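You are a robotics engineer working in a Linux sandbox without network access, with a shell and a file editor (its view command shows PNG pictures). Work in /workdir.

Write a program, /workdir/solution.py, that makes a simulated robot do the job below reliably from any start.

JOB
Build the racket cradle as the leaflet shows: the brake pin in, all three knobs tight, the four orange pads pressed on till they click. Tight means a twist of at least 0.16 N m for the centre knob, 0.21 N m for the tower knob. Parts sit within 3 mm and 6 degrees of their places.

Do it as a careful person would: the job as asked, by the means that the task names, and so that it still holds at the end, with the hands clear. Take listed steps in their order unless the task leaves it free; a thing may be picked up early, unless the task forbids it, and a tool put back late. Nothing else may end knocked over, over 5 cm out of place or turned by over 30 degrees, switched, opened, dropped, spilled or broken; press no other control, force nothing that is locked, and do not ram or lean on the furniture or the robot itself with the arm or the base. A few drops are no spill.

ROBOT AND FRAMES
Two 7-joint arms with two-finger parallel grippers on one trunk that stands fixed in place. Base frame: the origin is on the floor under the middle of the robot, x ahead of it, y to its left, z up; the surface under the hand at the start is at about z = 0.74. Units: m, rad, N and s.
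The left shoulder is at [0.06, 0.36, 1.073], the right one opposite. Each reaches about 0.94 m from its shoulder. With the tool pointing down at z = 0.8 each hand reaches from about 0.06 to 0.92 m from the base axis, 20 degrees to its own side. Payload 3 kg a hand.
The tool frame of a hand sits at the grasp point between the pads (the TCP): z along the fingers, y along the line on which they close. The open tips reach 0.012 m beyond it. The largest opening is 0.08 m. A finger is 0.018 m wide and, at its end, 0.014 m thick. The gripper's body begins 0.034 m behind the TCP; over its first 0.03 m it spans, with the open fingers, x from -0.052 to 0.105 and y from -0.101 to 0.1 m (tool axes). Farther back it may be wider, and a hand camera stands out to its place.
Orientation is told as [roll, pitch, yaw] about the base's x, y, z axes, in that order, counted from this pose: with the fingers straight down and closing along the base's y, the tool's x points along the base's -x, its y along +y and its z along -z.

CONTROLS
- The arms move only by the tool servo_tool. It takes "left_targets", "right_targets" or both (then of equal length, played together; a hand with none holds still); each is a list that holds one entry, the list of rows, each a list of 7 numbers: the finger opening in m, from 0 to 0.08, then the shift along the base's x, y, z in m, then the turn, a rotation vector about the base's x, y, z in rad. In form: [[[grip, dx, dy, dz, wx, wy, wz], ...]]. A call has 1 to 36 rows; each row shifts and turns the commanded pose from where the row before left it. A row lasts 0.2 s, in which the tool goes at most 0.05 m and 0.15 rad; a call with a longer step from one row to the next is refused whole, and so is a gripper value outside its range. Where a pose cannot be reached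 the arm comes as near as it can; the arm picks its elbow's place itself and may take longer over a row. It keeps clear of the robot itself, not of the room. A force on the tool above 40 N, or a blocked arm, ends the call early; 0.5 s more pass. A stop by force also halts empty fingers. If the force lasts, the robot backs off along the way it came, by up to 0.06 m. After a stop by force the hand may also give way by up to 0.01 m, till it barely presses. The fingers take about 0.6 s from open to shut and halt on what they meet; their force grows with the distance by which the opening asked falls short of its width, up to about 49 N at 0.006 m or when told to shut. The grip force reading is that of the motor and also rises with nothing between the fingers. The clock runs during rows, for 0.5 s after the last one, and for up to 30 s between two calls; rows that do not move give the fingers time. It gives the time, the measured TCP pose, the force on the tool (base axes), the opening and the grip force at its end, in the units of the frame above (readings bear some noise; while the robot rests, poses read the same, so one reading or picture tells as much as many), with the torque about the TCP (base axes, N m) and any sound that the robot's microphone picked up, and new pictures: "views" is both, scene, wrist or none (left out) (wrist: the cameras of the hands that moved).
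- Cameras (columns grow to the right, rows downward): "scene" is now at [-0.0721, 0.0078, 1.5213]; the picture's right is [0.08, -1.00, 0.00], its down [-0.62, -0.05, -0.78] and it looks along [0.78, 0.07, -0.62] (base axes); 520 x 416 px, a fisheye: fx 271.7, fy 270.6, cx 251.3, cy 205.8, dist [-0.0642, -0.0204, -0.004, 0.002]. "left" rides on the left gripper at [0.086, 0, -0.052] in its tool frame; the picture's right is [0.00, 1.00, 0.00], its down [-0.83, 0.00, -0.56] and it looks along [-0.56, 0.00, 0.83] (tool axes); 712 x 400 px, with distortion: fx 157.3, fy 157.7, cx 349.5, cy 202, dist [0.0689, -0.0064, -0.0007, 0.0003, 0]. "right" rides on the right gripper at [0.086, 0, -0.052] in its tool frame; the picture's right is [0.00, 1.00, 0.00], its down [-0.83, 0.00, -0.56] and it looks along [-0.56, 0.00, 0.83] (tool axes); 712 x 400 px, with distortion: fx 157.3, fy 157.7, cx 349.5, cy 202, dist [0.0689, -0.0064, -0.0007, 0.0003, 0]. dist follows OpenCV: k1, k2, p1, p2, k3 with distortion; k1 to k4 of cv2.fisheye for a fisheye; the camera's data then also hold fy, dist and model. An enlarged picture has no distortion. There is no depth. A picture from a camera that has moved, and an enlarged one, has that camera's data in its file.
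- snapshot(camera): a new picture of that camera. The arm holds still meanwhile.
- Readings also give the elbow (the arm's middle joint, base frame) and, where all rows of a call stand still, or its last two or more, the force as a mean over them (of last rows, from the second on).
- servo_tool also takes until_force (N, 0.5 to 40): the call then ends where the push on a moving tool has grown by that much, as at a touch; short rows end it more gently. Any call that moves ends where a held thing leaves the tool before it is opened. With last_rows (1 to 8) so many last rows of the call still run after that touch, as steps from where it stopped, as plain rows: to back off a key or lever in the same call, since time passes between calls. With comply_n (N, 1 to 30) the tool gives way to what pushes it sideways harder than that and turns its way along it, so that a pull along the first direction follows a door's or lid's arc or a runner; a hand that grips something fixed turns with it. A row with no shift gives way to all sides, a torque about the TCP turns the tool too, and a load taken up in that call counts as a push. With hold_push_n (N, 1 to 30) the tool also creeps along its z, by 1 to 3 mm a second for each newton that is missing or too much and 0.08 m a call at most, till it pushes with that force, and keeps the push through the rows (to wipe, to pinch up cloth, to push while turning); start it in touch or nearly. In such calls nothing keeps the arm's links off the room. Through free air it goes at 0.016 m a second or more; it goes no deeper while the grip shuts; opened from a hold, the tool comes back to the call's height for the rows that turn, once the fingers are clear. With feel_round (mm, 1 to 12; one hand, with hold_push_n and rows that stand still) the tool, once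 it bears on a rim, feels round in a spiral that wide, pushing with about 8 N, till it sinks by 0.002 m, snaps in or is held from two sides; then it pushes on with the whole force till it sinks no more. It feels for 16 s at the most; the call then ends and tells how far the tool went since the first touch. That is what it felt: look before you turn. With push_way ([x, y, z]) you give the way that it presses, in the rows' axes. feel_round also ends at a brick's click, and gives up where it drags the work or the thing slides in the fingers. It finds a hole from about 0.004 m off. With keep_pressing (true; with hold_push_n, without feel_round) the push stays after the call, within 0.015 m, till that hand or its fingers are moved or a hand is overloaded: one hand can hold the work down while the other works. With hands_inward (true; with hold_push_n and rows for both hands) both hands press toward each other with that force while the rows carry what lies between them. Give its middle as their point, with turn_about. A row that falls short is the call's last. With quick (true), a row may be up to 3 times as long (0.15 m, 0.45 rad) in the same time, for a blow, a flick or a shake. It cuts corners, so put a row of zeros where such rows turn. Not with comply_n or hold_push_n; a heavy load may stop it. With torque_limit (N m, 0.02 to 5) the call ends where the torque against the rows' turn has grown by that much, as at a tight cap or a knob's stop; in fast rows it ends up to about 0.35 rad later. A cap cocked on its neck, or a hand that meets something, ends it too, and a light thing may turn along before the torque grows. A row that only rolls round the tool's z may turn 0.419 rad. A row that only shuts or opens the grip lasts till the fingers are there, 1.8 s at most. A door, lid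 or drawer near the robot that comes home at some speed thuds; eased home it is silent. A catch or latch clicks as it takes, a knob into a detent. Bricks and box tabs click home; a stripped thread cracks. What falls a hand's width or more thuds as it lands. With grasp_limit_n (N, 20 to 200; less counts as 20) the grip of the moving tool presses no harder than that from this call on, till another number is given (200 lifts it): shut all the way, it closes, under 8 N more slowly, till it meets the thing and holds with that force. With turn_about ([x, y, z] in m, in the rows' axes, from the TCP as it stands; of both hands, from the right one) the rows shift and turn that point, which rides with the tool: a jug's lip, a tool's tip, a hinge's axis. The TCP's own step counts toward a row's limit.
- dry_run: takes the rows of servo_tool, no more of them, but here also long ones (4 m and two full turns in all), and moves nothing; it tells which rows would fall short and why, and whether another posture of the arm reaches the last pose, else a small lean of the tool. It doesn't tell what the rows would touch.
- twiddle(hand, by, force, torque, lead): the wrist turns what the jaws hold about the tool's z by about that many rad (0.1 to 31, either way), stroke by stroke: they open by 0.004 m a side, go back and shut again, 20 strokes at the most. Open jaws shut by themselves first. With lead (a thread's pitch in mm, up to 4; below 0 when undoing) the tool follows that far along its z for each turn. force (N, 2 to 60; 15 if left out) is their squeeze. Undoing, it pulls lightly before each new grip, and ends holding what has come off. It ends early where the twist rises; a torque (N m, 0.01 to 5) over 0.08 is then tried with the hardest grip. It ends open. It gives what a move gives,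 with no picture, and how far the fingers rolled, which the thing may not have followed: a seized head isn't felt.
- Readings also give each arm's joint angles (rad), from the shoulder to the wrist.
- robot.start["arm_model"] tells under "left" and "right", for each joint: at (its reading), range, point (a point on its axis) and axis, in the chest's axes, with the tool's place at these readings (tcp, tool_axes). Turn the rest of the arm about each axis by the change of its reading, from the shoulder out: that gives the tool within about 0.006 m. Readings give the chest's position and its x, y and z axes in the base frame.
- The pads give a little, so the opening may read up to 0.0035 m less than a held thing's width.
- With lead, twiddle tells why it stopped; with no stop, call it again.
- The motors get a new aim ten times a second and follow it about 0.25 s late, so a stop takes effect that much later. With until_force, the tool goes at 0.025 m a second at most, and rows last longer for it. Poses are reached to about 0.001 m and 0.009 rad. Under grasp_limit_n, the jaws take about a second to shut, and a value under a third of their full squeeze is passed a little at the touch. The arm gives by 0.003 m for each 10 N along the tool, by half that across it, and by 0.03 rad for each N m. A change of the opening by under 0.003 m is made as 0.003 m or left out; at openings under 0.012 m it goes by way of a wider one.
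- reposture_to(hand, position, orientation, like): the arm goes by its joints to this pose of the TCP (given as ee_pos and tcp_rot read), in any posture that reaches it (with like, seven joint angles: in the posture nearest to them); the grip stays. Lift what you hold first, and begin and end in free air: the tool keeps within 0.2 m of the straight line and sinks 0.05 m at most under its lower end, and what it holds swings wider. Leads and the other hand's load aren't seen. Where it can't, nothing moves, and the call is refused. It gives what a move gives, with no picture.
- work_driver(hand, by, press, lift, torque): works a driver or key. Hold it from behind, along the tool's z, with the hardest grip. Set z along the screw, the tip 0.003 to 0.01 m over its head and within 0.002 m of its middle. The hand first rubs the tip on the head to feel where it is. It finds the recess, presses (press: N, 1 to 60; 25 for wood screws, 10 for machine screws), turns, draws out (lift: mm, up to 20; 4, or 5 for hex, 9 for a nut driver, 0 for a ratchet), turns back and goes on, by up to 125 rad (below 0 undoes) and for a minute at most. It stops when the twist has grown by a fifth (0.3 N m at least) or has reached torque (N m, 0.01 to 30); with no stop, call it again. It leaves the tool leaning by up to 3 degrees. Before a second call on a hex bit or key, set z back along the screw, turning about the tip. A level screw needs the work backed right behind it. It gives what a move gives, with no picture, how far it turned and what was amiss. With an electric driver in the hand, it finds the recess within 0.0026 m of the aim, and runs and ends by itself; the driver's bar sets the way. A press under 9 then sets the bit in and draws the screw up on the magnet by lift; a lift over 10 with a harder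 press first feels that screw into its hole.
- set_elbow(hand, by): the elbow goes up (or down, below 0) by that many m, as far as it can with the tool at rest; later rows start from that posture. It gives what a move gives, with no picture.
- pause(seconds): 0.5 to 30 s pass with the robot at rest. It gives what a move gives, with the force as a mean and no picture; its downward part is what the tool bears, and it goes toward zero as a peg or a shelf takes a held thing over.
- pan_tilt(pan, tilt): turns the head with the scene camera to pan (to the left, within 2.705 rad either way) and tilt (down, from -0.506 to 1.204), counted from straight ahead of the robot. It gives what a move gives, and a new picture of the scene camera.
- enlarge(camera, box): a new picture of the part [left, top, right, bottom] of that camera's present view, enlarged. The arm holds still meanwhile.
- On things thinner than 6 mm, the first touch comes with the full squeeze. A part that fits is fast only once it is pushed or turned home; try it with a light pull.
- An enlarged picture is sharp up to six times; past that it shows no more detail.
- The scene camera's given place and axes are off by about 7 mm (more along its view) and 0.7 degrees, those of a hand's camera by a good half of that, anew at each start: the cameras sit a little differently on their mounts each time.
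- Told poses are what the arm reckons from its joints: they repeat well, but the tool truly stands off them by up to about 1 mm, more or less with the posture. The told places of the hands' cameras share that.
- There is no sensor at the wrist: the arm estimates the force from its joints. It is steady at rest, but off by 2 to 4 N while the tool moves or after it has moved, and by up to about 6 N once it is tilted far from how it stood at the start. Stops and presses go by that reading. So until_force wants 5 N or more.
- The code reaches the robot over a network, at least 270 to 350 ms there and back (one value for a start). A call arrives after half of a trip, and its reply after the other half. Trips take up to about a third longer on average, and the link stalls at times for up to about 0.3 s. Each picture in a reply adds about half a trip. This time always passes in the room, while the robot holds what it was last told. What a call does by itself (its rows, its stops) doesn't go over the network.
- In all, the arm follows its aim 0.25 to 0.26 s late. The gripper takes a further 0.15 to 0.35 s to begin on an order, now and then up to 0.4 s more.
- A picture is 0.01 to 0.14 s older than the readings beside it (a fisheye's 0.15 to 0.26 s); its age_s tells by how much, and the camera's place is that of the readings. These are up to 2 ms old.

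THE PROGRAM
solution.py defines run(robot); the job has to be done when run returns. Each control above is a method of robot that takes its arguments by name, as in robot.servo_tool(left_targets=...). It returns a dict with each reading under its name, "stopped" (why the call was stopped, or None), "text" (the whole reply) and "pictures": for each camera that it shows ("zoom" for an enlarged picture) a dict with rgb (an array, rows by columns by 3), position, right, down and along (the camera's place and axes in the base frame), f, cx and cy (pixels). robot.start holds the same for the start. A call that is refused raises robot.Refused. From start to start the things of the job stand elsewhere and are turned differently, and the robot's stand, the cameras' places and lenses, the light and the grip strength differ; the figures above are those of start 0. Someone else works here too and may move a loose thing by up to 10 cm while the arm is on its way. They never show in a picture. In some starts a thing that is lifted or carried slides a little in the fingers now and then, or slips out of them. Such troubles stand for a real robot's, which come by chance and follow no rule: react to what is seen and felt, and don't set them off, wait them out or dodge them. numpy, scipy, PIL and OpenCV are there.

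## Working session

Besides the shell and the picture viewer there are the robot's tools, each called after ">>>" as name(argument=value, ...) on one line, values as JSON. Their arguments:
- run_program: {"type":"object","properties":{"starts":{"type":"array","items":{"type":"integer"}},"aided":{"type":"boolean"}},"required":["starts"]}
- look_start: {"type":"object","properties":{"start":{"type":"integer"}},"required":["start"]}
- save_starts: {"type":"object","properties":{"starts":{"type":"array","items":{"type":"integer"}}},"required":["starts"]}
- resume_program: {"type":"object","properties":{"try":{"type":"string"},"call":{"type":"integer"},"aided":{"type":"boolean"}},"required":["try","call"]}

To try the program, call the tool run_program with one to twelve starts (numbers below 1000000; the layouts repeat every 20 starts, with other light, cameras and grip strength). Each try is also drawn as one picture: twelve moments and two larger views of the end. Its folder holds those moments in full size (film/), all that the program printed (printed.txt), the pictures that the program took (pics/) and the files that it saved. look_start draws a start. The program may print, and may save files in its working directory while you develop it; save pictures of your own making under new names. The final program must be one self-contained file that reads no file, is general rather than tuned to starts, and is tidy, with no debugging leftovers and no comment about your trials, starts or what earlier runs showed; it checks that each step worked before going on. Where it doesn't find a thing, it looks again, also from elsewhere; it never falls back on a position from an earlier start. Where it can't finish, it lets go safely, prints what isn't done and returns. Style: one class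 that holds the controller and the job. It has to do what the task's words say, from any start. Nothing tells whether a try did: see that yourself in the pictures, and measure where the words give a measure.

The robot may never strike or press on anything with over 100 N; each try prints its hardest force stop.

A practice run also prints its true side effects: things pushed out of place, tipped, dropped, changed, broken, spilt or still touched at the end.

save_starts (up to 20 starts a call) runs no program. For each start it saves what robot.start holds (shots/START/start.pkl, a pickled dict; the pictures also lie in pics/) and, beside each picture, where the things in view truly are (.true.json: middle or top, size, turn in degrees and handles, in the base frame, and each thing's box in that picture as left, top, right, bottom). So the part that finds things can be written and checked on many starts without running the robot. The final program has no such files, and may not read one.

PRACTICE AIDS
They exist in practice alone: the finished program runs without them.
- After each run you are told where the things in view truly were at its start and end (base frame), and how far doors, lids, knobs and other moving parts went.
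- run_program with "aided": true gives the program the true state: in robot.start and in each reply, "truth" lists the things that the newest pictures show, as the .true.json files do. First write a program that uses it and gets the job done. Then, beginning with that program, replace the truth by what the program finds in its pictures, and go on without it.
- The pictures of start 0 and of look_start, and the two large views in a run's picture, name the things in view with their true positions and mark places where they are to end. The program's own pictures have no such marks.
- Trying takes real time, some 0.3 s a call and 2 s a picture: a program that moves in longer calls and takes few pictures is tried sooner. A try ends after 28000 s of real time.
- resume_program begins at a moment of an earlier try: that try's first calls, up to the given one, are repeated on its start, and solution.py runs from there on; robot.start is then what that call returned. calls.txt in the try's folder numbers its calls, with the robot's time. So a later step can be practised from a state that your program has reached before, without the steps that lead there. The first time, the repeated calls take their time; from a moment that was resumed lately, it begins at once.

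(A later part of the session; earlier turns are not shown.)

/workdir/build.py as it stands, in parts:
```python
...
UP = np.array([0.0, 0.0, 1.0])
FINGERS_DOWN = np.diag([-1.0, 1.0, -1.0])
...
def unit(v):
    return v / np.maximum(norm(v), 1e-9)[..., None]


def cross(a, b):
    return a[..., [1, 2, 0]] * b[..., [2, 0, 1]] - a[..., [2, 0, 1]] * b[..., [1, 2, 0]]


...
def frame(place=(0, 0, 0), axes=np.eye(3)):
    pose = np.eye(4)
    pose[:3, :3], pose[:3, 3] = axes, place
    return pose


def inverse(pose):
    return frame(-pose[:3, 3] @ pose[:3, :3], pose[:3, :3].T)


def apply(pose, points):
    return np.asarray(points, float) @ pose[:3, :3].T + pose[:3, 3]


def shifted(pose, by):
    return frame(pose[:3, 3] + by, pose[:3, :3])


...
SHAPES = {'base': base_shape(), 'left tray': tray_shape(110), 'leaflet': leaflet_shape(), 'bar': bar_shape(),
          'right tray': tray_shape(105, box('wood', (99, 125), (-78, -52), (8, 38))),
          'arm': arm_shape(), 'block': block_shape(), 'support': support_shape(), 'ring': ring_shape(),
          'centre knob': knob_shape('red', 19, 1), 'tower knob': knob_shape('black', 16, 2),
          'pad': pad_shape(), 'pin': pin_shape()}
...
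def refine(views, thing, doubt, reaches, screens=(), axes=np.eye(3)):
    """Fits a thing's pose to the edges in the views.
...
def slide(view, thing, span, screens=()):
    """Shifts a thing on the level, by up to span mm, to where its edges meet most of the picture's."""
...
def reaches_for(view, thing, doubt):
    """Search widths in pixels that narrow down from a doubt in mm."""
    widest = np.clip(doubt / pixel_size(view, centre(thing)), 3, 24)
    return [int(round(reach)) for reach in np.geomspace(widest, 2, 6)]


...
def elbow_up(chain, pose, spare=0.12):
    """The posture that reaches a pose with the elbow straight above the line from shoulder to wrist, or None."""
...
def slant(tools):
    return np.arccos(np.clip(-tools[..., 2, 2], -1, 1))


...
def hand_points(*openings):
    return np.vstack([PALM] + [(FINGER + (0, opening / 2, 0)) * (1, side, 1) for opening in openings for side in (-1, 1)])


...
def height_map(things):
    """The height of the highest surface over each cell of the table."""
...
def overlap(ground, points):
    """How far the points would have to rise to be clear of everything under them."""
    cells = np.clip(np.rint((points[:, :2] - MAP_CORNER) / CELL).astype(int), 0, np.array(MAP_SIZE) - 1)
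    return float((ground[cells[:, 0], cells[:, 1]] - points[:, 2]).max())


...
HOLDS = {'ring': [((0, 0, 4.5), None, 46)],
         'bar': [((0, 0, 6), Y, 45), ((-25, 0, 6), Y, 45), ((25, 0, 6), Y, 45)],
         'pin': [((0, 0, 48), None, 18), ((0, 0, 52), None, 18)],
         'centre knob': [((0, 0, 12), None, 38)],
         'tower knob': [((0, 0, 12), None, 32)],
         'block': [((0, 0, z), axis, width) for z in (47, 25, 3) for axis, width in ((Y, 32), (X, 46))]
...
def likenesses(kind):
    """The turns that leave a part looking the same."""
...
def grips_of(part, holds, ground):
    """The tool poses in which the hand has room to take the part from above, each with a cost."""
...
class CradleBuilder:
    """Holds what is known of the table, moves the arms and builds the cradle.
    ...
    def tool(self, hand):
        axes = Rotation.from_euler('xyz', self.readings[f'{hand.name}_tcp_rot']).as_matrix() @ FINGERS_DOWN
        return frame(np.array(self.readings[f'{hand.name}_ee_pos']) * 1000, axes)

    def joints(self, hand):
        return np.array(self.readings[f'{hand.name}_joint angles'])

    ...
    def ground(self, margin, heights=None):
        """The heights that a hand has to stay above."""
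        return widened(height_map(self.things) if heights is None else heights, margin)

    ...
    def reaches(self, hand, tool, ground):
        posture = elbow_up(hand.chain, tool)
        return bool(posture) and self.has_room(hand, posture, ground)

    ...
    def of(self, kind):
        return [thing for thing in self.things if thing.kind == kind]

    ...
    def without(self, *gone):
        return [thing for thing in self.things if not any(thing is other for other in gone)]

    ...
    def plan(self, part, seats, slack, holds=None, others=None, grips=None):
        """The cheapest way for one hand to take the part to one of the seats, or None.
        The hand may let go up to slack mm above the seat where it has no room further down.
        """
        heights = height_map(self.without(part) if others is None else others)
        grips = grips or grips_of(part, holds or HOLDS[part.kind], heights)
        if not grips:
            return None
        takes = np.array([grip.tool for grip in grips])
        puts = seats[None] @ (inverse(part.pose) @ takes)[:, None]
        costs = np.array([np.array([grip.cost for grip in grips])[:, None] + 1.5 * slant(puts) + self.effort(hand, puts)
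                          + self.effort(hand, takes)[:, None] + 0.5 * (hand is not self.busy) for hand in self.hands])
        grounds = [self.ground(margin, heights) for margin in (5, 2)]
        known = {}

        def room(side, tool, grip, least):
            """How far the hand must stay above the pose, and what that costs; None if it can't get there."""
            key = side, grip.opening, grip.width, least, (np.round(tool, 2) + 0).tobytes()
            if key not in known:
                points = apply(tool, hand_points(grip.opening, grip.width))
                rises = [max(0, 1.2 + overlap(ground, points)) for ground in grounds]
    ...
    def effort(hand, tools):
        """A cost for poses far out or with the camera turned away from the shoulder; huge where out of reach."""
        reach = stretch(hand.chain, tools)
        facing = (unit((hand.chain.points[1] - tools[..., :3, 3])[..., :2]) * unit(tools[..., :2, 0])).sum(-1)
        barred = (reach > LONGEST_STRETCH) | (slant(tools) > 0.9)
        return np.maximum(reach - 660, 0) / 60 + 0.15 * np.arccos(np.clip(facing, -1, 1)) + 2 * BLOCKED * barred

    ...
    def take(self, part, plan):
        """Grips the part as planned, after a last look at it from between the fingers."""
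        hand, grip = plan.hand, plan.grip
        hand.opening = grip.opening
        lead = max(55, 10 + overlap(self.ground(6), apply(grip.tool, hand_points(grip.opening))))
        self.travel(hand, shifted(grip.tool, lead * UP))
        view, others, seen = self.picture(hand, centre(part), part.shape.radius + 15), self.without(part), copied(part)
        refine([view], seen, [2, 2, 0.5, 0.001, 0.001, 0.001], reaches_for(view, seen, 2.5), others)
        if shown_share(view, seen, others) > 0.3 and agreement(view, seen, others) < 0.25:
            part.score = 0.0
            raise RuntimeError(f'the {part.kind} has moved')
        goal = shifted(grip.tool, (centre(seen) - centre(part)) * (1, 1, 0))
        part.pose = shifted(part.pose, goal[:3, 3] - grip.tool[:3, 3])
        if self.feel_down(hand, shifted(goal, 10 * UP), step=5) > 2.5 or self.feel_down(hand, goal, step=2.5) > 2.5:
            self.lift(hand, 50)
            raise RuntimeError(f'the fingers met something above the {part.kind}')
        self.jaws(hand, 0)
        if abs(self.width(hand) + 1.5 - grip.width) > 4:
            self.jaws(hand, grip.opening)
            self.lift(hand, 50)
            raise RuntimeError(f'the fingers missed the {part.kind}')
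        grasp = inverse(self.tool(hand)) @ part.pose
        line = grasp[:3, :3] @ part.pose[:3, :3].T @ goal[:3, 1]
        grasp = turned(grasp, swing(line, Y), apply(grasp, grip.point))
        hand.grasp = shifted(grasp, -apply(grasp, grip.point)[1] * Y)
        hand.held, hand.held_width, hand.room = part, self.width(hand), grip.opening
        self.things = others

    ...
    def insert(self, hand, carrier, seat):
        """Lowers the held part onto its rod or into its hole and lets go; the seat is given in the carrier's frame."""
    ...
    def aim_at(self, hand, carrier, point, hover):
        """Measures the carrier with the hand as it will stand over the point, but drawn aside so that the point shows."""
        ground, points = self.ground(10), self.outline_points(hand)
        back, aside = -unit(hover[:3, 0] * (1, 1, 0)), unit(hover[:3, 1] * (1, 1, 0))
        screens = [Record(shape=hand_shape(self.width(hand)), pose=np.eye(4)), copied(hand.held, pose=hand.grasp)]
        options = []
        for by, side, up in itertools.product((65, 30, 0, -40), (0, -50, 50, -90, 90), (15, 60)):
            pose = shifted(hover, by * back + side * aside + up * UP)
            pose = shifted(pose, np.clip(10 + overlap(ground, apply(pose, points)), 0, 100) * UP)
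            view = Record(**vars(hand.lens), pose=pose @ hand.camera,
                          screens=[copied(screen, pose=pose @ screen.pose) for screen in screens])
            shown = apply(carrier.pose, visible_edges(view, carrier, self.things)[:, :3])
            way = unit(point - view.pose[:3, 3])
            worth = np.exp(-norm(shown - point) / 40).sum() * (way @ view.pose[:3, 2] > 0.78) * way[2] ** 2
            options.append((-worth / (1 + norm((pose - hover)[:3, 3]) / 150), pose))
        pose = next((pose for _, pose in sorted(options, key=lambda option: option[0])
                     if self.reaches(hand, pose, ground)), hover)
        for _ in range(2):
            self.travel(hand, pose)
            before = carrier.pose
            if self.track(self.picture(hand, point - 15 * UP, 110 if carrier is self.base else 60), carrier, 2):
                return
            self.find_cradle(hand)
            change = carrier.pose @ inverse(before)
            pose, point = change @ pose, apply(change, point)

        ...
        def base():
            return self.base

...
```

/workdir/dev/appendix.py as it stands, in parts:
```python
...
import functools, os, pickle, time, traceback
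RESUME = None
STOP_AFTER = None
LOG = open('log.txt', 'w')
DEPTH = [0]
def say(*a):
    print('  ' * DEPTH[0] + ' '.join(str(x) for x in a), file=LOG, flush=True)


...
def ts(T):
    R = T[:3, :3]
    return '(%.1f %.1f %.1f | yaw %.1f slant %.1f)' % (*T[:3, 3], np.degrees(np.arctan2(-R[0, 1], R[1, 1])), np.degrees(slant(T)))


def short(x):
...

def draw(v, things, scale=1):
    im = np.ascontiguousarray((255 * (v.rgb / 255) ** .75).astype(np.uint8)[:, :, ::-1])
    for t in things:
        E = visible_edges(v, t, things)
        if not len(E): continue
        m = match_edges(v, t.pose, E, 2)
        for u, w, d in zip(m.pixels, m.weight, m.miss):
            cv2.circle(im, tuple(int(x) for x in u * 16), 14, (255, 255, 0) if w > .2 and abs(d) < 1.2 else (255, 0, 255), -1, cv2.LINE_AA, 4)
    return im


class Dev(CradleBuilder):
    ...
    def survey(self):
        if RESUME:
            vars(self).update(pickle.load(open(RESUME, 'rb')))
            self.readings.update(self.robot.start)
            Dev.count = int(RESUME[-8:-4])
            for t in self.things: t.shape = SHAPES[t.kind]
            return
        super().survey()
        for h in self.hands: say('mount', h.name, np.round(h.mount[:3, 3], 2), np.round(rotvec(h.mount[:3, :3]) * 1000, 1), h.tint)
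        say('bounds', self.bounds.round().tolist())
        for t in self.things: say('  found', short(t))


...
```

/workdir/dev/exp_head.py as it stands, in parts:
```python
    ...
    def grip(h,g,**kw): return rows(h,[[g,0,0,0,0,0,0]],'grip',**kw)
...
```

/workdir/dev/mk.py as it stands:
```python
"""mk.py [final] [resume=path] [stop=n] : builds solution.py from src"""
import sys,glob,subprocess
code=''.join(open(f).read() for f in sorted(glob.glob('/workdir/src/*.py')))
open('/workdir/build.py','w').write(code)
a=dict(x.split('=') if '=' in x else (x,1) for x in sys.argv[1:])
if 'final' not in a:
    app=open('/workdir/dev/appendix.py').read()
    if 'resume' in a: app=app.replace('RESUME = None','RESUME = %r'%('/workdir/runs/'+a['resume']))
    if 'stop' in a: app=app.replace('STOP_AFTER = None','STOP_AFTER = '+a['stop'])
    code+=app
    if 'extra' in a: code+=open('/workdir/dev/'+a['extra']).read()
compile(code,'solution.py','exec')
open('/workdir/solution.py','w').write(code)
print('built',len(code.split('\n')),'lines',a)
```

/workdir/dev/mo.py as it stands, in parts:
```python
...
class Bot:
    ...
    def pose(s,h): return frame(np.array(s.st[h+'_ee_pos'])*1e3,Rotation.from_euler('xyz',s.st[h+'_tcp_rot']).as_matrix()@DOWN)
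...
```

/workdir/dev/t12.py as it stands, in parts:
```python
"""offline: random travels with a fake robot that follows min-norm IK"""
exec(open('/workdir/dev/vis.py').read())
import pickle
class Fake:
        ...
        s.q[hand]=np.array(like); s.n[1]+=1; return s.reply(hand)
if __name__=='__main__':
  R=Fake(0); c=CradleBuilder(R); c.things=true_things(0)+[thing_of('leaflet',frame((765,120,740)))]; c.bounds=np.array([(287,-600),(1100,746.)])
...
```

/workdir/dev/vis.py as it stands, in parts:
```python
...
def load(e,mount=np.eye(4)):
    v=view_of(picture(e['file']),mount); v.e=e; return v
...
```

```bash
cd /workdir && cut -c1-200 runs/014_start0/log.txt | sed -n '/^mount left/,/find_cradle/p' | head -24; cut -c1-200 runs/014_start0/log.txt | sed -n '/STEP 2/,/no way is/p' | grep -v "servo_t.*[0-9]  (" ; echo; cut -c1-200 runs/014_start1/log.txt | sed -n '/STEP 2/,/no way is/p' | head -30; grep -c repostu runs/014_start*/log.txt
```

```text
mount left [-1.62 -0.1   3.2 ] [-0.6  1.1  1.8] [0.14202118 0.31670284]
mount right [-4.2  4.8  6. ] [ 2.1  8.7 -3.3] [0.15760565 0.30301476]
bounds [[287.0, -604.0], [1100.0, 746.0]]
  found base(435.8 150.9 740.0 | yaw 160.3 lean 0.0) s0.75
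  found left tray(477.0 418.6 740.0 | yaw 1.8 lean 0.0) s0.81
  found right tray(488.7 -255.3 740.0 | yaw -0.0 lean 0.0) s0.61
  found bar(665.7 97.8 740.0 | yaw 83.8 lean 0.6) s0.81
  found leaflet(766.1 119.7 740.0 | yaw 8.6 lean 0.0) s0.96
  found arm(488.3 418.8 747.7 | yaw 1.8 lean 0.1) s0.81
  found arm(603.3 422.4 747.8 | yaw 1.8 lean 0.1) s0.75
  found support(362.4 496.0 748.1 | yaw 68.6 lean 0.1) s0.87
  found support(362.2 342.9 747.9 | yaw -87.9 lean 0.1) s0.77
  found block(381.6 -335.5 747.8 | yaw 117.8 lean 0.2) s0.83
  found block(467.6 -322.1 747.9 | yaw 56.4 lean 0.1) s0.82
  found centre knob(602.0 -190.5 747.9 | yaw 44.7 lean 0.0) s0.81
  found pad(475.9 -259.3 748.0 | yaw 0.4 lean 0.0) s0.84
  found pad(530.8 -182.5 748.0 | yaw -8.7 lean 0.0) s0.80
  found pad(537.6 -330.3 748.0 | yaw 2.8 lean 0.0) s0.77
  found tower knob(356.6 -186.5 747.9 | yaw 20.0 lean 0.0) s0.81
  found tower knob(454.9 -204.5 748.0 | yaw 0.3 lean 0.0) s0.82
  found ring(529.9 -251.3 748.0 | yaw 2.5 lean 0.0) s0.86
  found pad(484.2 -107.2 752.0 | yaw -8.8 lean 90.0) s0.56
  found pin(374.2 -221.3 757.0 | yaw -20.5 lean 90.0) s0.59
> find_cradle right
  === STEP 2 pin resume at call 80 cpu 17
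  > fetch pin base(435.5 151.5 740.0 | yaw 160.2 lean 0.0) s0.75 (55.0 0.0 22.0 | yaw 0.0 lean 0.0)
    > search pin
    > plan pin(374.2 -221.3 757.0 | yaw -20.5 lean 90.0) s0.59 arr(24, 4, 4) 15
    > inspect right pin(374.2 -221.3 757.0 | yaw -20.5 lean 90.0) s0.59
      #82 picture 27 fetch/inspect
      > notice rec [pin]
      #84 picture 28 fetch/inspect
    < inspect  pin(368.9 -220.0 758.8 | yaw -16.8 lean 92.5) s0.60 
    > plan pin(368.9 -220.0 758.8 | yaw -16.8 lean 92.5) s0.60 arr(24, 4, 4) 15
    > stopover pin(368.9 -220.0 758.8 | yaw -16.8 lean 92.5) s0.60 arr(24, 4, 4)
      > plan pin(368.9 -220.0 758.8 | yaw -16.8 lean 92.5) s0.60 arr(24, 4, 4) 2
      < plan plan[left c1.11 take(355.2 -265.9 765.2 | yaw -106.7 slant 0.0) w18 o32 early0.0 seat(360.0 -51.5 749.0 | yaw 0.0 lean 90.0)] 
      > plan pin(360.0 -51.5 749.0 | yaw 0.0 lean 90.0) s0.60 arr(24, 4, 4) 15
      > plan pin(368.9 -220.0 758.8 | yaw -16.8 lean 92.5) s0.60 arr(24, 4, 4) 2
      < plan plan[left c1.03 take(355.2 -265.9 765.2 | yaw -106.7 slant 0.0) w18 o32 early0.0 seat(345.8 -55.3 749.0 | yaw 30.0 lean 90.0)] 
      > plan pin(345.8 -55.3 749.0 | yaw 30.0 lean 90.0) s0.60 arr(24, 4, 4) 15
      < plan plan[right c3.14 take(371.8 -100.4 753.9 | yaw -60.0 slant 40.1) w18 o32 early0.7 seat(383.7 170.2 762.0 | yaw 160.2 lean 0.0)] 
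    < stopover plan[left c1.03 take(355.2 -265.9 765.2 | yaw -106.7 slant 0.0) w18 o32 early0.0 seat(345.8 -55.3 749.0 | yaw 30.0 lean 90.0)] 
    > put_down pin(368.9 -220.0 758.8 | yaw -16.8 lean 92.5) s0.60 plan[left c1.03 take(355.2 -265.9 765.2 | yaw -106.7 slant 0.0) w18 o32 early0.0 seat(345.8 -55.3 749.0 | yaw 30.0 lean 90.0)]
      > take pin(368.9 -220.0 758.8 | yaw -16.8 lean 92.5) s0.60 plan[left c1.03 take(355.2 -265.9 765.2 | yaw -106.7 slant 0.0) w18 o32 early0.0 seat(345.8 -55.3 749.0 | yaw 30.0 lean 90.0)]
        > park right
          #85 t163 repostu r 0  (300.1 -580.2 1120.7 | yaw 0.0 slant 0.2) w58.8 F[0, -2, -1] Tz0.13 q3 -0.01 ey-259  
        #86 t166 repostu l 0  (355.3 -266.3 909.6 | yaw -106.7 slant 0.2) w80.1 F[1, 2, 1] Tz0.02 q3 0.04 ey136  
        #88 picture 29 fetch/put_down/take
        #89 t171 servo_t l 10 {'until_force': 7.0} (355.7 -266.7 774.9 | yaw -106.6 slant 0.2) w32.2 F[0, 0, 2] Tz0.02 q3 0.03 ey98  
        #90 t173 servo_t l 4 {'until_force': 7.0} (357.2 -266.2 765.0 | yaw -106.6 slant 0.2) w32.2 F[-1, 0, 2] Tz0.00 q3 0.03 ey95  
      < take  pin(370.7 -221.0 758.8 | yaw -16.8 lean 92.5) s0.60 
      > measure_grasp left
        #96 picture 30 fetch/put_down/measure_grasp
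      < measure_grasp  (346.9 -56.8 778.4 | yaw 30.0 lean 88.6) in tool [46.44  0.62  7.31] [-71.6  69.  -70.5] 
      > set_down left (345.8 -55.3 749.0 | yaw 30.0 lean 90.0)
        #97 t182 servo_t l 5 {'until_force': 7.0} (368.9 -94.7 764.8 | yaw -59.6 slant 1.2) w16.2 F[0, 0, 0] Tz-0.04 q3 -0.12 ey150  
        #98 t184 servo_t l 6 {'until_force': 6} (368.7 -96.2 757.5 | yaw -60.2 slant 0.7) w16.2 F[0, 1, 2] Tz0.03 q3 -0.12 ey145  
        > let_go left
        < let_go pin(346.2 -55.6 749.6 | yaw 29.8 lean 90.3) s0.60 
    > search pin
    > plan pin(346.2 -55.6 749.6 | yaw 29.8 lean 90.3) s0.60 arr(24, 4, 4) 15
    < plan plan[left c3.07 take(372.1 -100.7 753.9 | yaw -60.1 slant 40.1) w18 o32 early0.7 seat(383.7 170.2 762.0 | yaw -19.8 lean 0.0)] 
    > inspect left pin(346.2 -55.6 749.6 | yaw 29.8 lean 90.3) s0.60
      #101 t191 repostu l 0  (458.0 -84.2 848.3 | yaw 45.1 slant 0.1) w32.2 F[-1, 0, 0] Tz-0.03 q3 -0.00 ey199  
      #102 picture 31 fetch/inspect
      > notice rec [pin]
      #104 picture 32 fetch/inspect
    < inspect  pin(352.5 -52.2 748.8 | yaw 29.0 lean 90.4) s0.54 
    > plan pin(352.5 -52.2 748.8 | yaw 29.0 lean 90.4) s0.54 arr(24, 4, 4) 15
    > stopover pin(352.5 -52.2 748.8 | yaw 29.0 lean 90.4) s0.54 arr(24, 4, 4)
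    ! RuntimeError no way is found to take the pin

  === STEP 2 pin resume at call 78 cpu 17
  > fetch pin base(578.2 127.5 740.0 | yaw 129.8 lean 0.0) s0.66 (55.0 0.0 22.0 | yaw 0.0 lean 0.0)
    > search pin
    > plan pin(542.3 -156.0 757.0 | yaw -10.4 lean 90.0) s0.60 arr(24, 4, 4) 15
    < plan plan[right c3.77 take(533.7 -203.2 761.9 | yaw -100.4 slant 40.1) w18 o32 early4.9 seat(543.0 169.7 762.0 | yaw 144.8 lean 0.0)] 
    > inspect right pin(542.3 -156.0 757.0 | yaw -10.4 lean 90.0) s0.60
      > park left
        #79 t155 repostu l 0  (329.6 445.0 1120.1 | yaw -89.9 slant 0.2) w58.9 F[0, 0, 1] Tz0.01 q3 0.01 ey297  
      #80 t158 repostu r 0  (610.1 -258.7 854.9 | yaw -0.2 slant 0.0) w60.1 F[0, 0, 1] Tz-0.02 q3 0.02 ey-327  
      #81 picture 27 fetch/inspect
      > notice rec [pin]
      < notice  cpu 1.0
      #82 t161 servo_t r 4  (625.7 -153.2 855.1 | yaw -30.2 slant 0.2) w60.1 F[0, 0, 0] Tz-0.08 q3 -0.04 ey-280  
      #83 picture 28 fetch/inspect
    < inspect  pin(539.3 -155.6 756.3 | yaw -10.2 lean 90.1) s0.58 cpu 1.4
    > plan pin(539.3 -155.6 756.3 | yaw -10.2 lean 90.1) s0.58 arr(24, 4, 4) 15
    > stopover pin(539.3 -155.6 756.3 | yaw -10.2 lean 90.1) s0.58 arr(24, 4, 4)
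    ! RuntimeError no way is found to take the pin
runs/014_start0/log.txt:39
runs/014_start1/log.txt:14
```

```bash
cd /workdir && cat > dev/ed.py <<'EOF'
"""tiny edit helpers: with Ed('f_job') as e: e.rep(old,new); e.swap(start,end,new)"""
class Ed:
    def __init__(s,n): s.p='/workdir/'+(n if '.' in n else 'src/'+n+'.py')
    def __enter__(s): s.s=open(s.p).read(); return s
    def __exit__(s,t,*a):
        if t is None: open(s.p,'w').write(s.s)
    def rep(s,a,b,n=1):
        assert s.s.count(a)>=1,('missing',a)
        assert n==0 or s.s.count(a)==n,('count',s.s.count(a),a)
        s.s=s.s.replace(a,b)
    def swap(s,a,b,new):
        i=s.s.index(a); j=s.s.index(b,i+1); s.s=s.s[:i]+new+s.s[j:]
EOF
python - <<'EOF'
import sys; sys.path.insert(0,'/workdir/dev')
from ed import Ed
with Ed('f_job') as e:
    e.rep("""        costs = np.array([np.array([grip.cost for grip in grips])[:, None] + 1.5 * slant(puts) + self.effort(hand, puts)
                          + self.effort(hand, takes)[:, None] + 0.5 * (hand is not self.busy) for hand in self.hands])
""","""        awkward = np.array([[grip.cost] for grip in grips]) + 0.6 * slant(puts) ** 2 + 2 * np.maximum(-puts[..., 2, 0] - 0.3, 0)
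        costs = np.array([awkward + self.effort(hand, puts) + self.effort(hand, takes)[:, None] + 0.4 * (hand is not self.busy)
                          for hand in self.hands])
""")
    e.rep("(slant(tools) > 0.9)","(slant(tools) > 1.65)")
    e.rep("""        back, aside = -unit(hover[:3, 0] * (1, 1, 0)), unit(hover[:3, 1] * (1, 1, 0))
""","""        back, aside = unit(cross(hover[:3, 1], UP)), unit(hover[:3, 1] * (1, 1, 0))
""")
    e.rep("itertools.product((65, 30, 0, -40), (0, -50, 50, -90, 90), (15, 60))","itertools.product((65, 30, 0, -40), (0, -45, 45, -90, 90), (15, 60))")
    e.rep("""        refine([view], seen, [2, 2, 0.5, 0.001, 0.001, 0.001], reaches_for(view, seen, 2.5), others)
""","""        slide(view, seen, 6, others)
        refine([view], seen, [2, 2, 0.5, 0.001, 0.001, 0.001], reaches_for(view, seen, 1.5), others)
""")
with Ed('dev/appendix.py') as e:
    e.rep("RESUME = None\n","")
    e.swap("        if RESUME:","            self.readings.update","""        if self.robot.start['clock'] > 1:
            import glob
            def miss(f):
                r = pickle.load(open(f, 'rb'))['readings']
                return sum(np.abs(np.subtract(r[k], self.robot.start[k])).sum() for k in ('left_joint angles', 'right_joint angles')) + abs(r['clock'] - self.robot.start['clock']) / 1000
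            RESUME = min(glob.glob('/workdir/runs/*_%s/state_*.pkl' % os.getcwd().split('_')[-1])[::-1], key=miss)
            say('resumed from', RESUME, miss(RESUME))
            vars(self).update(pickle.load(open(RESUME, 'rb')))
""")
EOF
cat > dev/st.py <<'EOF'
"""offline: load a pickled state into a builder with a fake robot: c=state('014_start0',80)"""
exec(open('/workdir/dev/t12.py').read().split("if __name__")[0])
exec(open('/workdir/dev/appendix.py').read().split('def draw')[0].replace("open('log.txt', 'w')","sys.stdout"))
def state(run,call):
    R=Fake(int(run.split('start')[1])%20); c=CradleBuilder(R); vars(c).update(pickle.load(open('/workdir/runs/%s/state_%04d.pkl'%(run,call),'rb')))
    for t in c.things: t.shape=SHAPES[t.kind]
    for h in c.hands: R.q[h.name]=c.joints(h); R.ch[h.name]=h.chain
    return c
EOF
python - <<'EOF'
exec(open('/workdir/dev/st.py').read())
for run,call in (('014_start0',80),('014_start1',78)):
    c=state(run,call); pin=c.of('pin')[0]; t=time.time()
    p=c.plan(pin,c.base.pose@frame((55,0,22))@likenesses('pin'),15); print(short(p),time.time()-t)
    if p: T=p.seat@inverse(pin.pose)@p.grip.tool; print(ts(T),T[2,0],elbow_up(p.hand.chain,T).joints.round(2))
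print(cross(FINGERS_DOWN[:,1],UP))
EOF
python dev/mk.py
```

```text
None 0.04735422134399414
plan[right c3.48 take(533.0 -207.1 761.2 | yaw 79.6 slant 0.0) w18 o32 early9.1 seat(543.0 169.7 762.0 | yaw 114.8 lean 0.0)] 0.06738781929016113
(539.2 168.0 814.0 | yaw -155.2 slant 90.0) 0.9999999995658952 [ 0.96  0.85  0.    1.89 -2.58  1.22 -0.21]
[1. 0. 0.]
built 1961 lines {}
```

```bash
cd /workdir && python - <<'EOF'
exec(open('/workdir/dev/st.py').read())
c=state('014_start0',80); pin=c.of('pin')[0]
H=height_map(c.without(pin)); G=grips_of(pin,HOLDS['pin'],H)
seats=c.base.pose@frame((55,0,22))@likenesses('pin')
g5=c.ground(2,H)
for g in G:
    print(ts(g.tool),'%.2f'%g.tool[2,0],'cost %.2f'%g.cost,[c.reaches(h,g.tool,g5) for h in c.hands])
    out=[]
    for S in seats:
        T=S@inverse(pin.pose)@g.tool
        r=overlap(g5,apply(T,hand_points(g.opening,g.width)))
        out.append('%d%s'%(r,''.join(h.name[0] if elbow_up(h.chain,shifted(T,max(r,0)*UP)) else '' for h in c.hands)+''.join(h.name[0].upper() if c.reaches(h,shifted(T,max(r,0)*UP),g5) else '' for h in c.hands)))
    print('    ',' '.join(out))
EOF
```

```text
(357.4 -266.3 765.2 | yaw -110.5 slant 0.0) 0.00 cost 0.33 [True, False]
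     59 59lrLR 59lrLR 59lrLR 98lrLR 116lrLR 117lrLR 117lrLR 98lL 59lL 59lL 59lL 59lL 59lL 100lL 110 110 169 170 110 110 109 100 59
(357.4 -266.3 765.8 | yaw -110.5 slant 11.5) -0.20 cost 0.65 [True, False]
     72 72lrLR 105lrLR 108lrLR 111lrLR 128lrLR 128lrLR 128lrLR 111lL 108lL 106lL 72lL 72lL 105lL 121lL 125 128 144 136 144 128 124 120 72
(357.4 -266.3 765.8 | yaw -110.5 slant 22.9) -0.39 cost 0.95 [True, True]
     113 116lrLR 119lrLR 119lrLR 119lrLR 119lrLR 119lrR 122lrL 119lL 119lL 119lL 116lL 113lL 116lL 134lL 142lL 161 169 124 144 147 142 134 116
(357.4 -266.3 765.2 | yaw 69.5 slant 0.0) -0.00 cost 0.33 [False, False]
     5lL 11lL 21lrLR 44lrLR 44lrLR 62lrLR 63lrLR 62lrLR 44lL 44lL 21lL 11lL 23lL 38lL 100lL 110 110r 116r 116rR 116r 110lrLR 109lrLR 100lrLR 11lL
(357.4 -266.3 765.8 | yaw 69.5 slant 11.5) 0.20 cost 0.65 [False, True]
     17lL 19lL 36lrLR 54lrLR 60lrLR 72lrLR 73lrLR 72lL 60lL 54lL 52lL 25lL 56lL 70lL 121lL 125 128r 144r 132rR 144rR 128lrLR 124lrLR 120lrLR 20lL
(357.4 -266.3 765.8 | yaw 69.5 slant 22.9) 0.39 cost 0.95 [True, True]
     37lL 57lL 61lrLR 65lrLR 89lrLR 98lrLR 98lrR 98lL 89lL 69lL 61lL 57lL 67lL 112lL 134lL 142lL 161r 169r 124rR 144r 147lrLR 142lrLR 134lrLR 58lL
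(357.4 -266.3 765.6 | yaw 69.5 slant 31.5) 0.52 cost 1.17 [True, True]
     60lL 65lL 70lrLR 83lrLR 106lrLR 117lrLR 117lrR 117lrL 117lL 83lL 70lL 65lL 65lL 119lL 147lL 158lL 183r 183r 140rR 141lr 154lr 157lrLR 146lrLR 116lL
(356.0 -270.0 765.2 | yaw -110.5 slant 0.0) 0.00 cost 0.58 [True, False]
     55 55lrLR 55lrLR 55lrLR 94lrLR 112lrLR 113lrLR 113lrLR 94lL 55lL 55lL 55lL 55lL 55lL 96lL 106 106 165 166 106 106 105 96 55
(356.0 -270.0 765.8 | yaw -110.5 slant 11.5) -0.20 cost 0.90 [True, False]
     68 68lrLR 101lrLR 104lrLR 107lrLR 124lrLR 124lrLR 124lrLR 107lL 104lL 102lL 68lL 68lL 101lL 117lL 121 124 140 132 140 124 120 116 68
(356.0 -270.0 765.8 | yaw -110.5 slant 22.9) -0.39 cost 1.20 [True, True]
     109 112lrLR 115lrLR 115lrLR 115lrLR 115lrLR 115lrR 118lrL 115lL 115lL 115lL 112lL 109lL 112lL 130lL 138lL 157 165 120 140 143 138 130 112
(356.0 -270.0 765.2 | yaw 69.5 slant 0.0) -0.00 cost 0.58 [False, False]
     1lL 7lL 17lrLR 40lrLR 40lrLR 58lrLR 59lrLR 58lrLR 40lL 40lL 17lL 7lL 19lL 34lL 96lL 106 106r 112r 112rR 112r 106lrLR 105lrLR 96lrLR 7lL
(356.0 -270.0 765.8 | yaw 69.5 slant 11.5) 0.20 cost 0.90 [False, True]
     13lL 15lL 32lrLR 50lrLR 56lrLR 68lrLR 69lrLR 68lL 56lL 50lL 48lL 21lL 52lL 66lL 117lL 121 124r 140r 128rR 140rR 124lrLR 120lrLR 116lrLR 16lL
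(356.0 -270.0 765.8 | yaw 69.5 slant 22.9) 0.39 cost 1.20 [True, True]
     33lL 53lL 57lrLR 61lrLR 85lrLR 94lrLR 94lrR 94lL 85lL 65lL 57lL 53lL 63lL 108lL 130lL 138lL 157r 165r 120rR 140r 143lrLR 138lrLR 130lrLR 54lL
(356.0 -270.0 765.6 | yaw 69.5 slant 31.5) 0.52 cost 1.42 [True, True]
     56lL 61lL 66lrLR 79lrLR 102lrLR 113lrLR 113lrR 113lrL 113lL 79lL 66lL 61lL 61lL 115lL 143lL 154lL 179r 179r 136rR 137lr 150lr 153lrLR 142lrLR 112lL
```

```bash
cd /workdir && wc -l src/*.py && ls dev runs
```

```text
  177 src/a_geometry.py
  128 src/b_models.py
  190 src/c_edges.py
  285 src/d_finding.py
  223 src/e_reach.py
  797 src/f_job.py
 1800 total
dev:
__pycache__
appendix.py
colours.pkl
ds.py
ed.py
exp_head.py
fixtures.pkl
g0.py
kin.py
m1.py
m2.py
m3.py
m4.py
m5.py
m6.py
m7.py
meas.py
mk.py
mo.py
mounts.pkl
rb.py
sheet.py
show.py
st.py
t1.py
t10.py
t11.py
t12.py
t2.py
t3.py
t4.py
t5.py
t6.py
t7.py
t8.py
t9.py
truth.py
vis.py
x1.py

runs:
002_start0
003_start0
004_start0
005_start0
006_start0
007_start0
008_start0
009_start0
009_start10
009_start4
010_start1
010_start11
010_start13
010_start15
010_start17
010_start2
010_start3
010_start5
010_start6
010_start7
010_start8
010_start9
011_start0
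011_start1
012_start0
012_start1
013_start1
014_start0
014_start1
```

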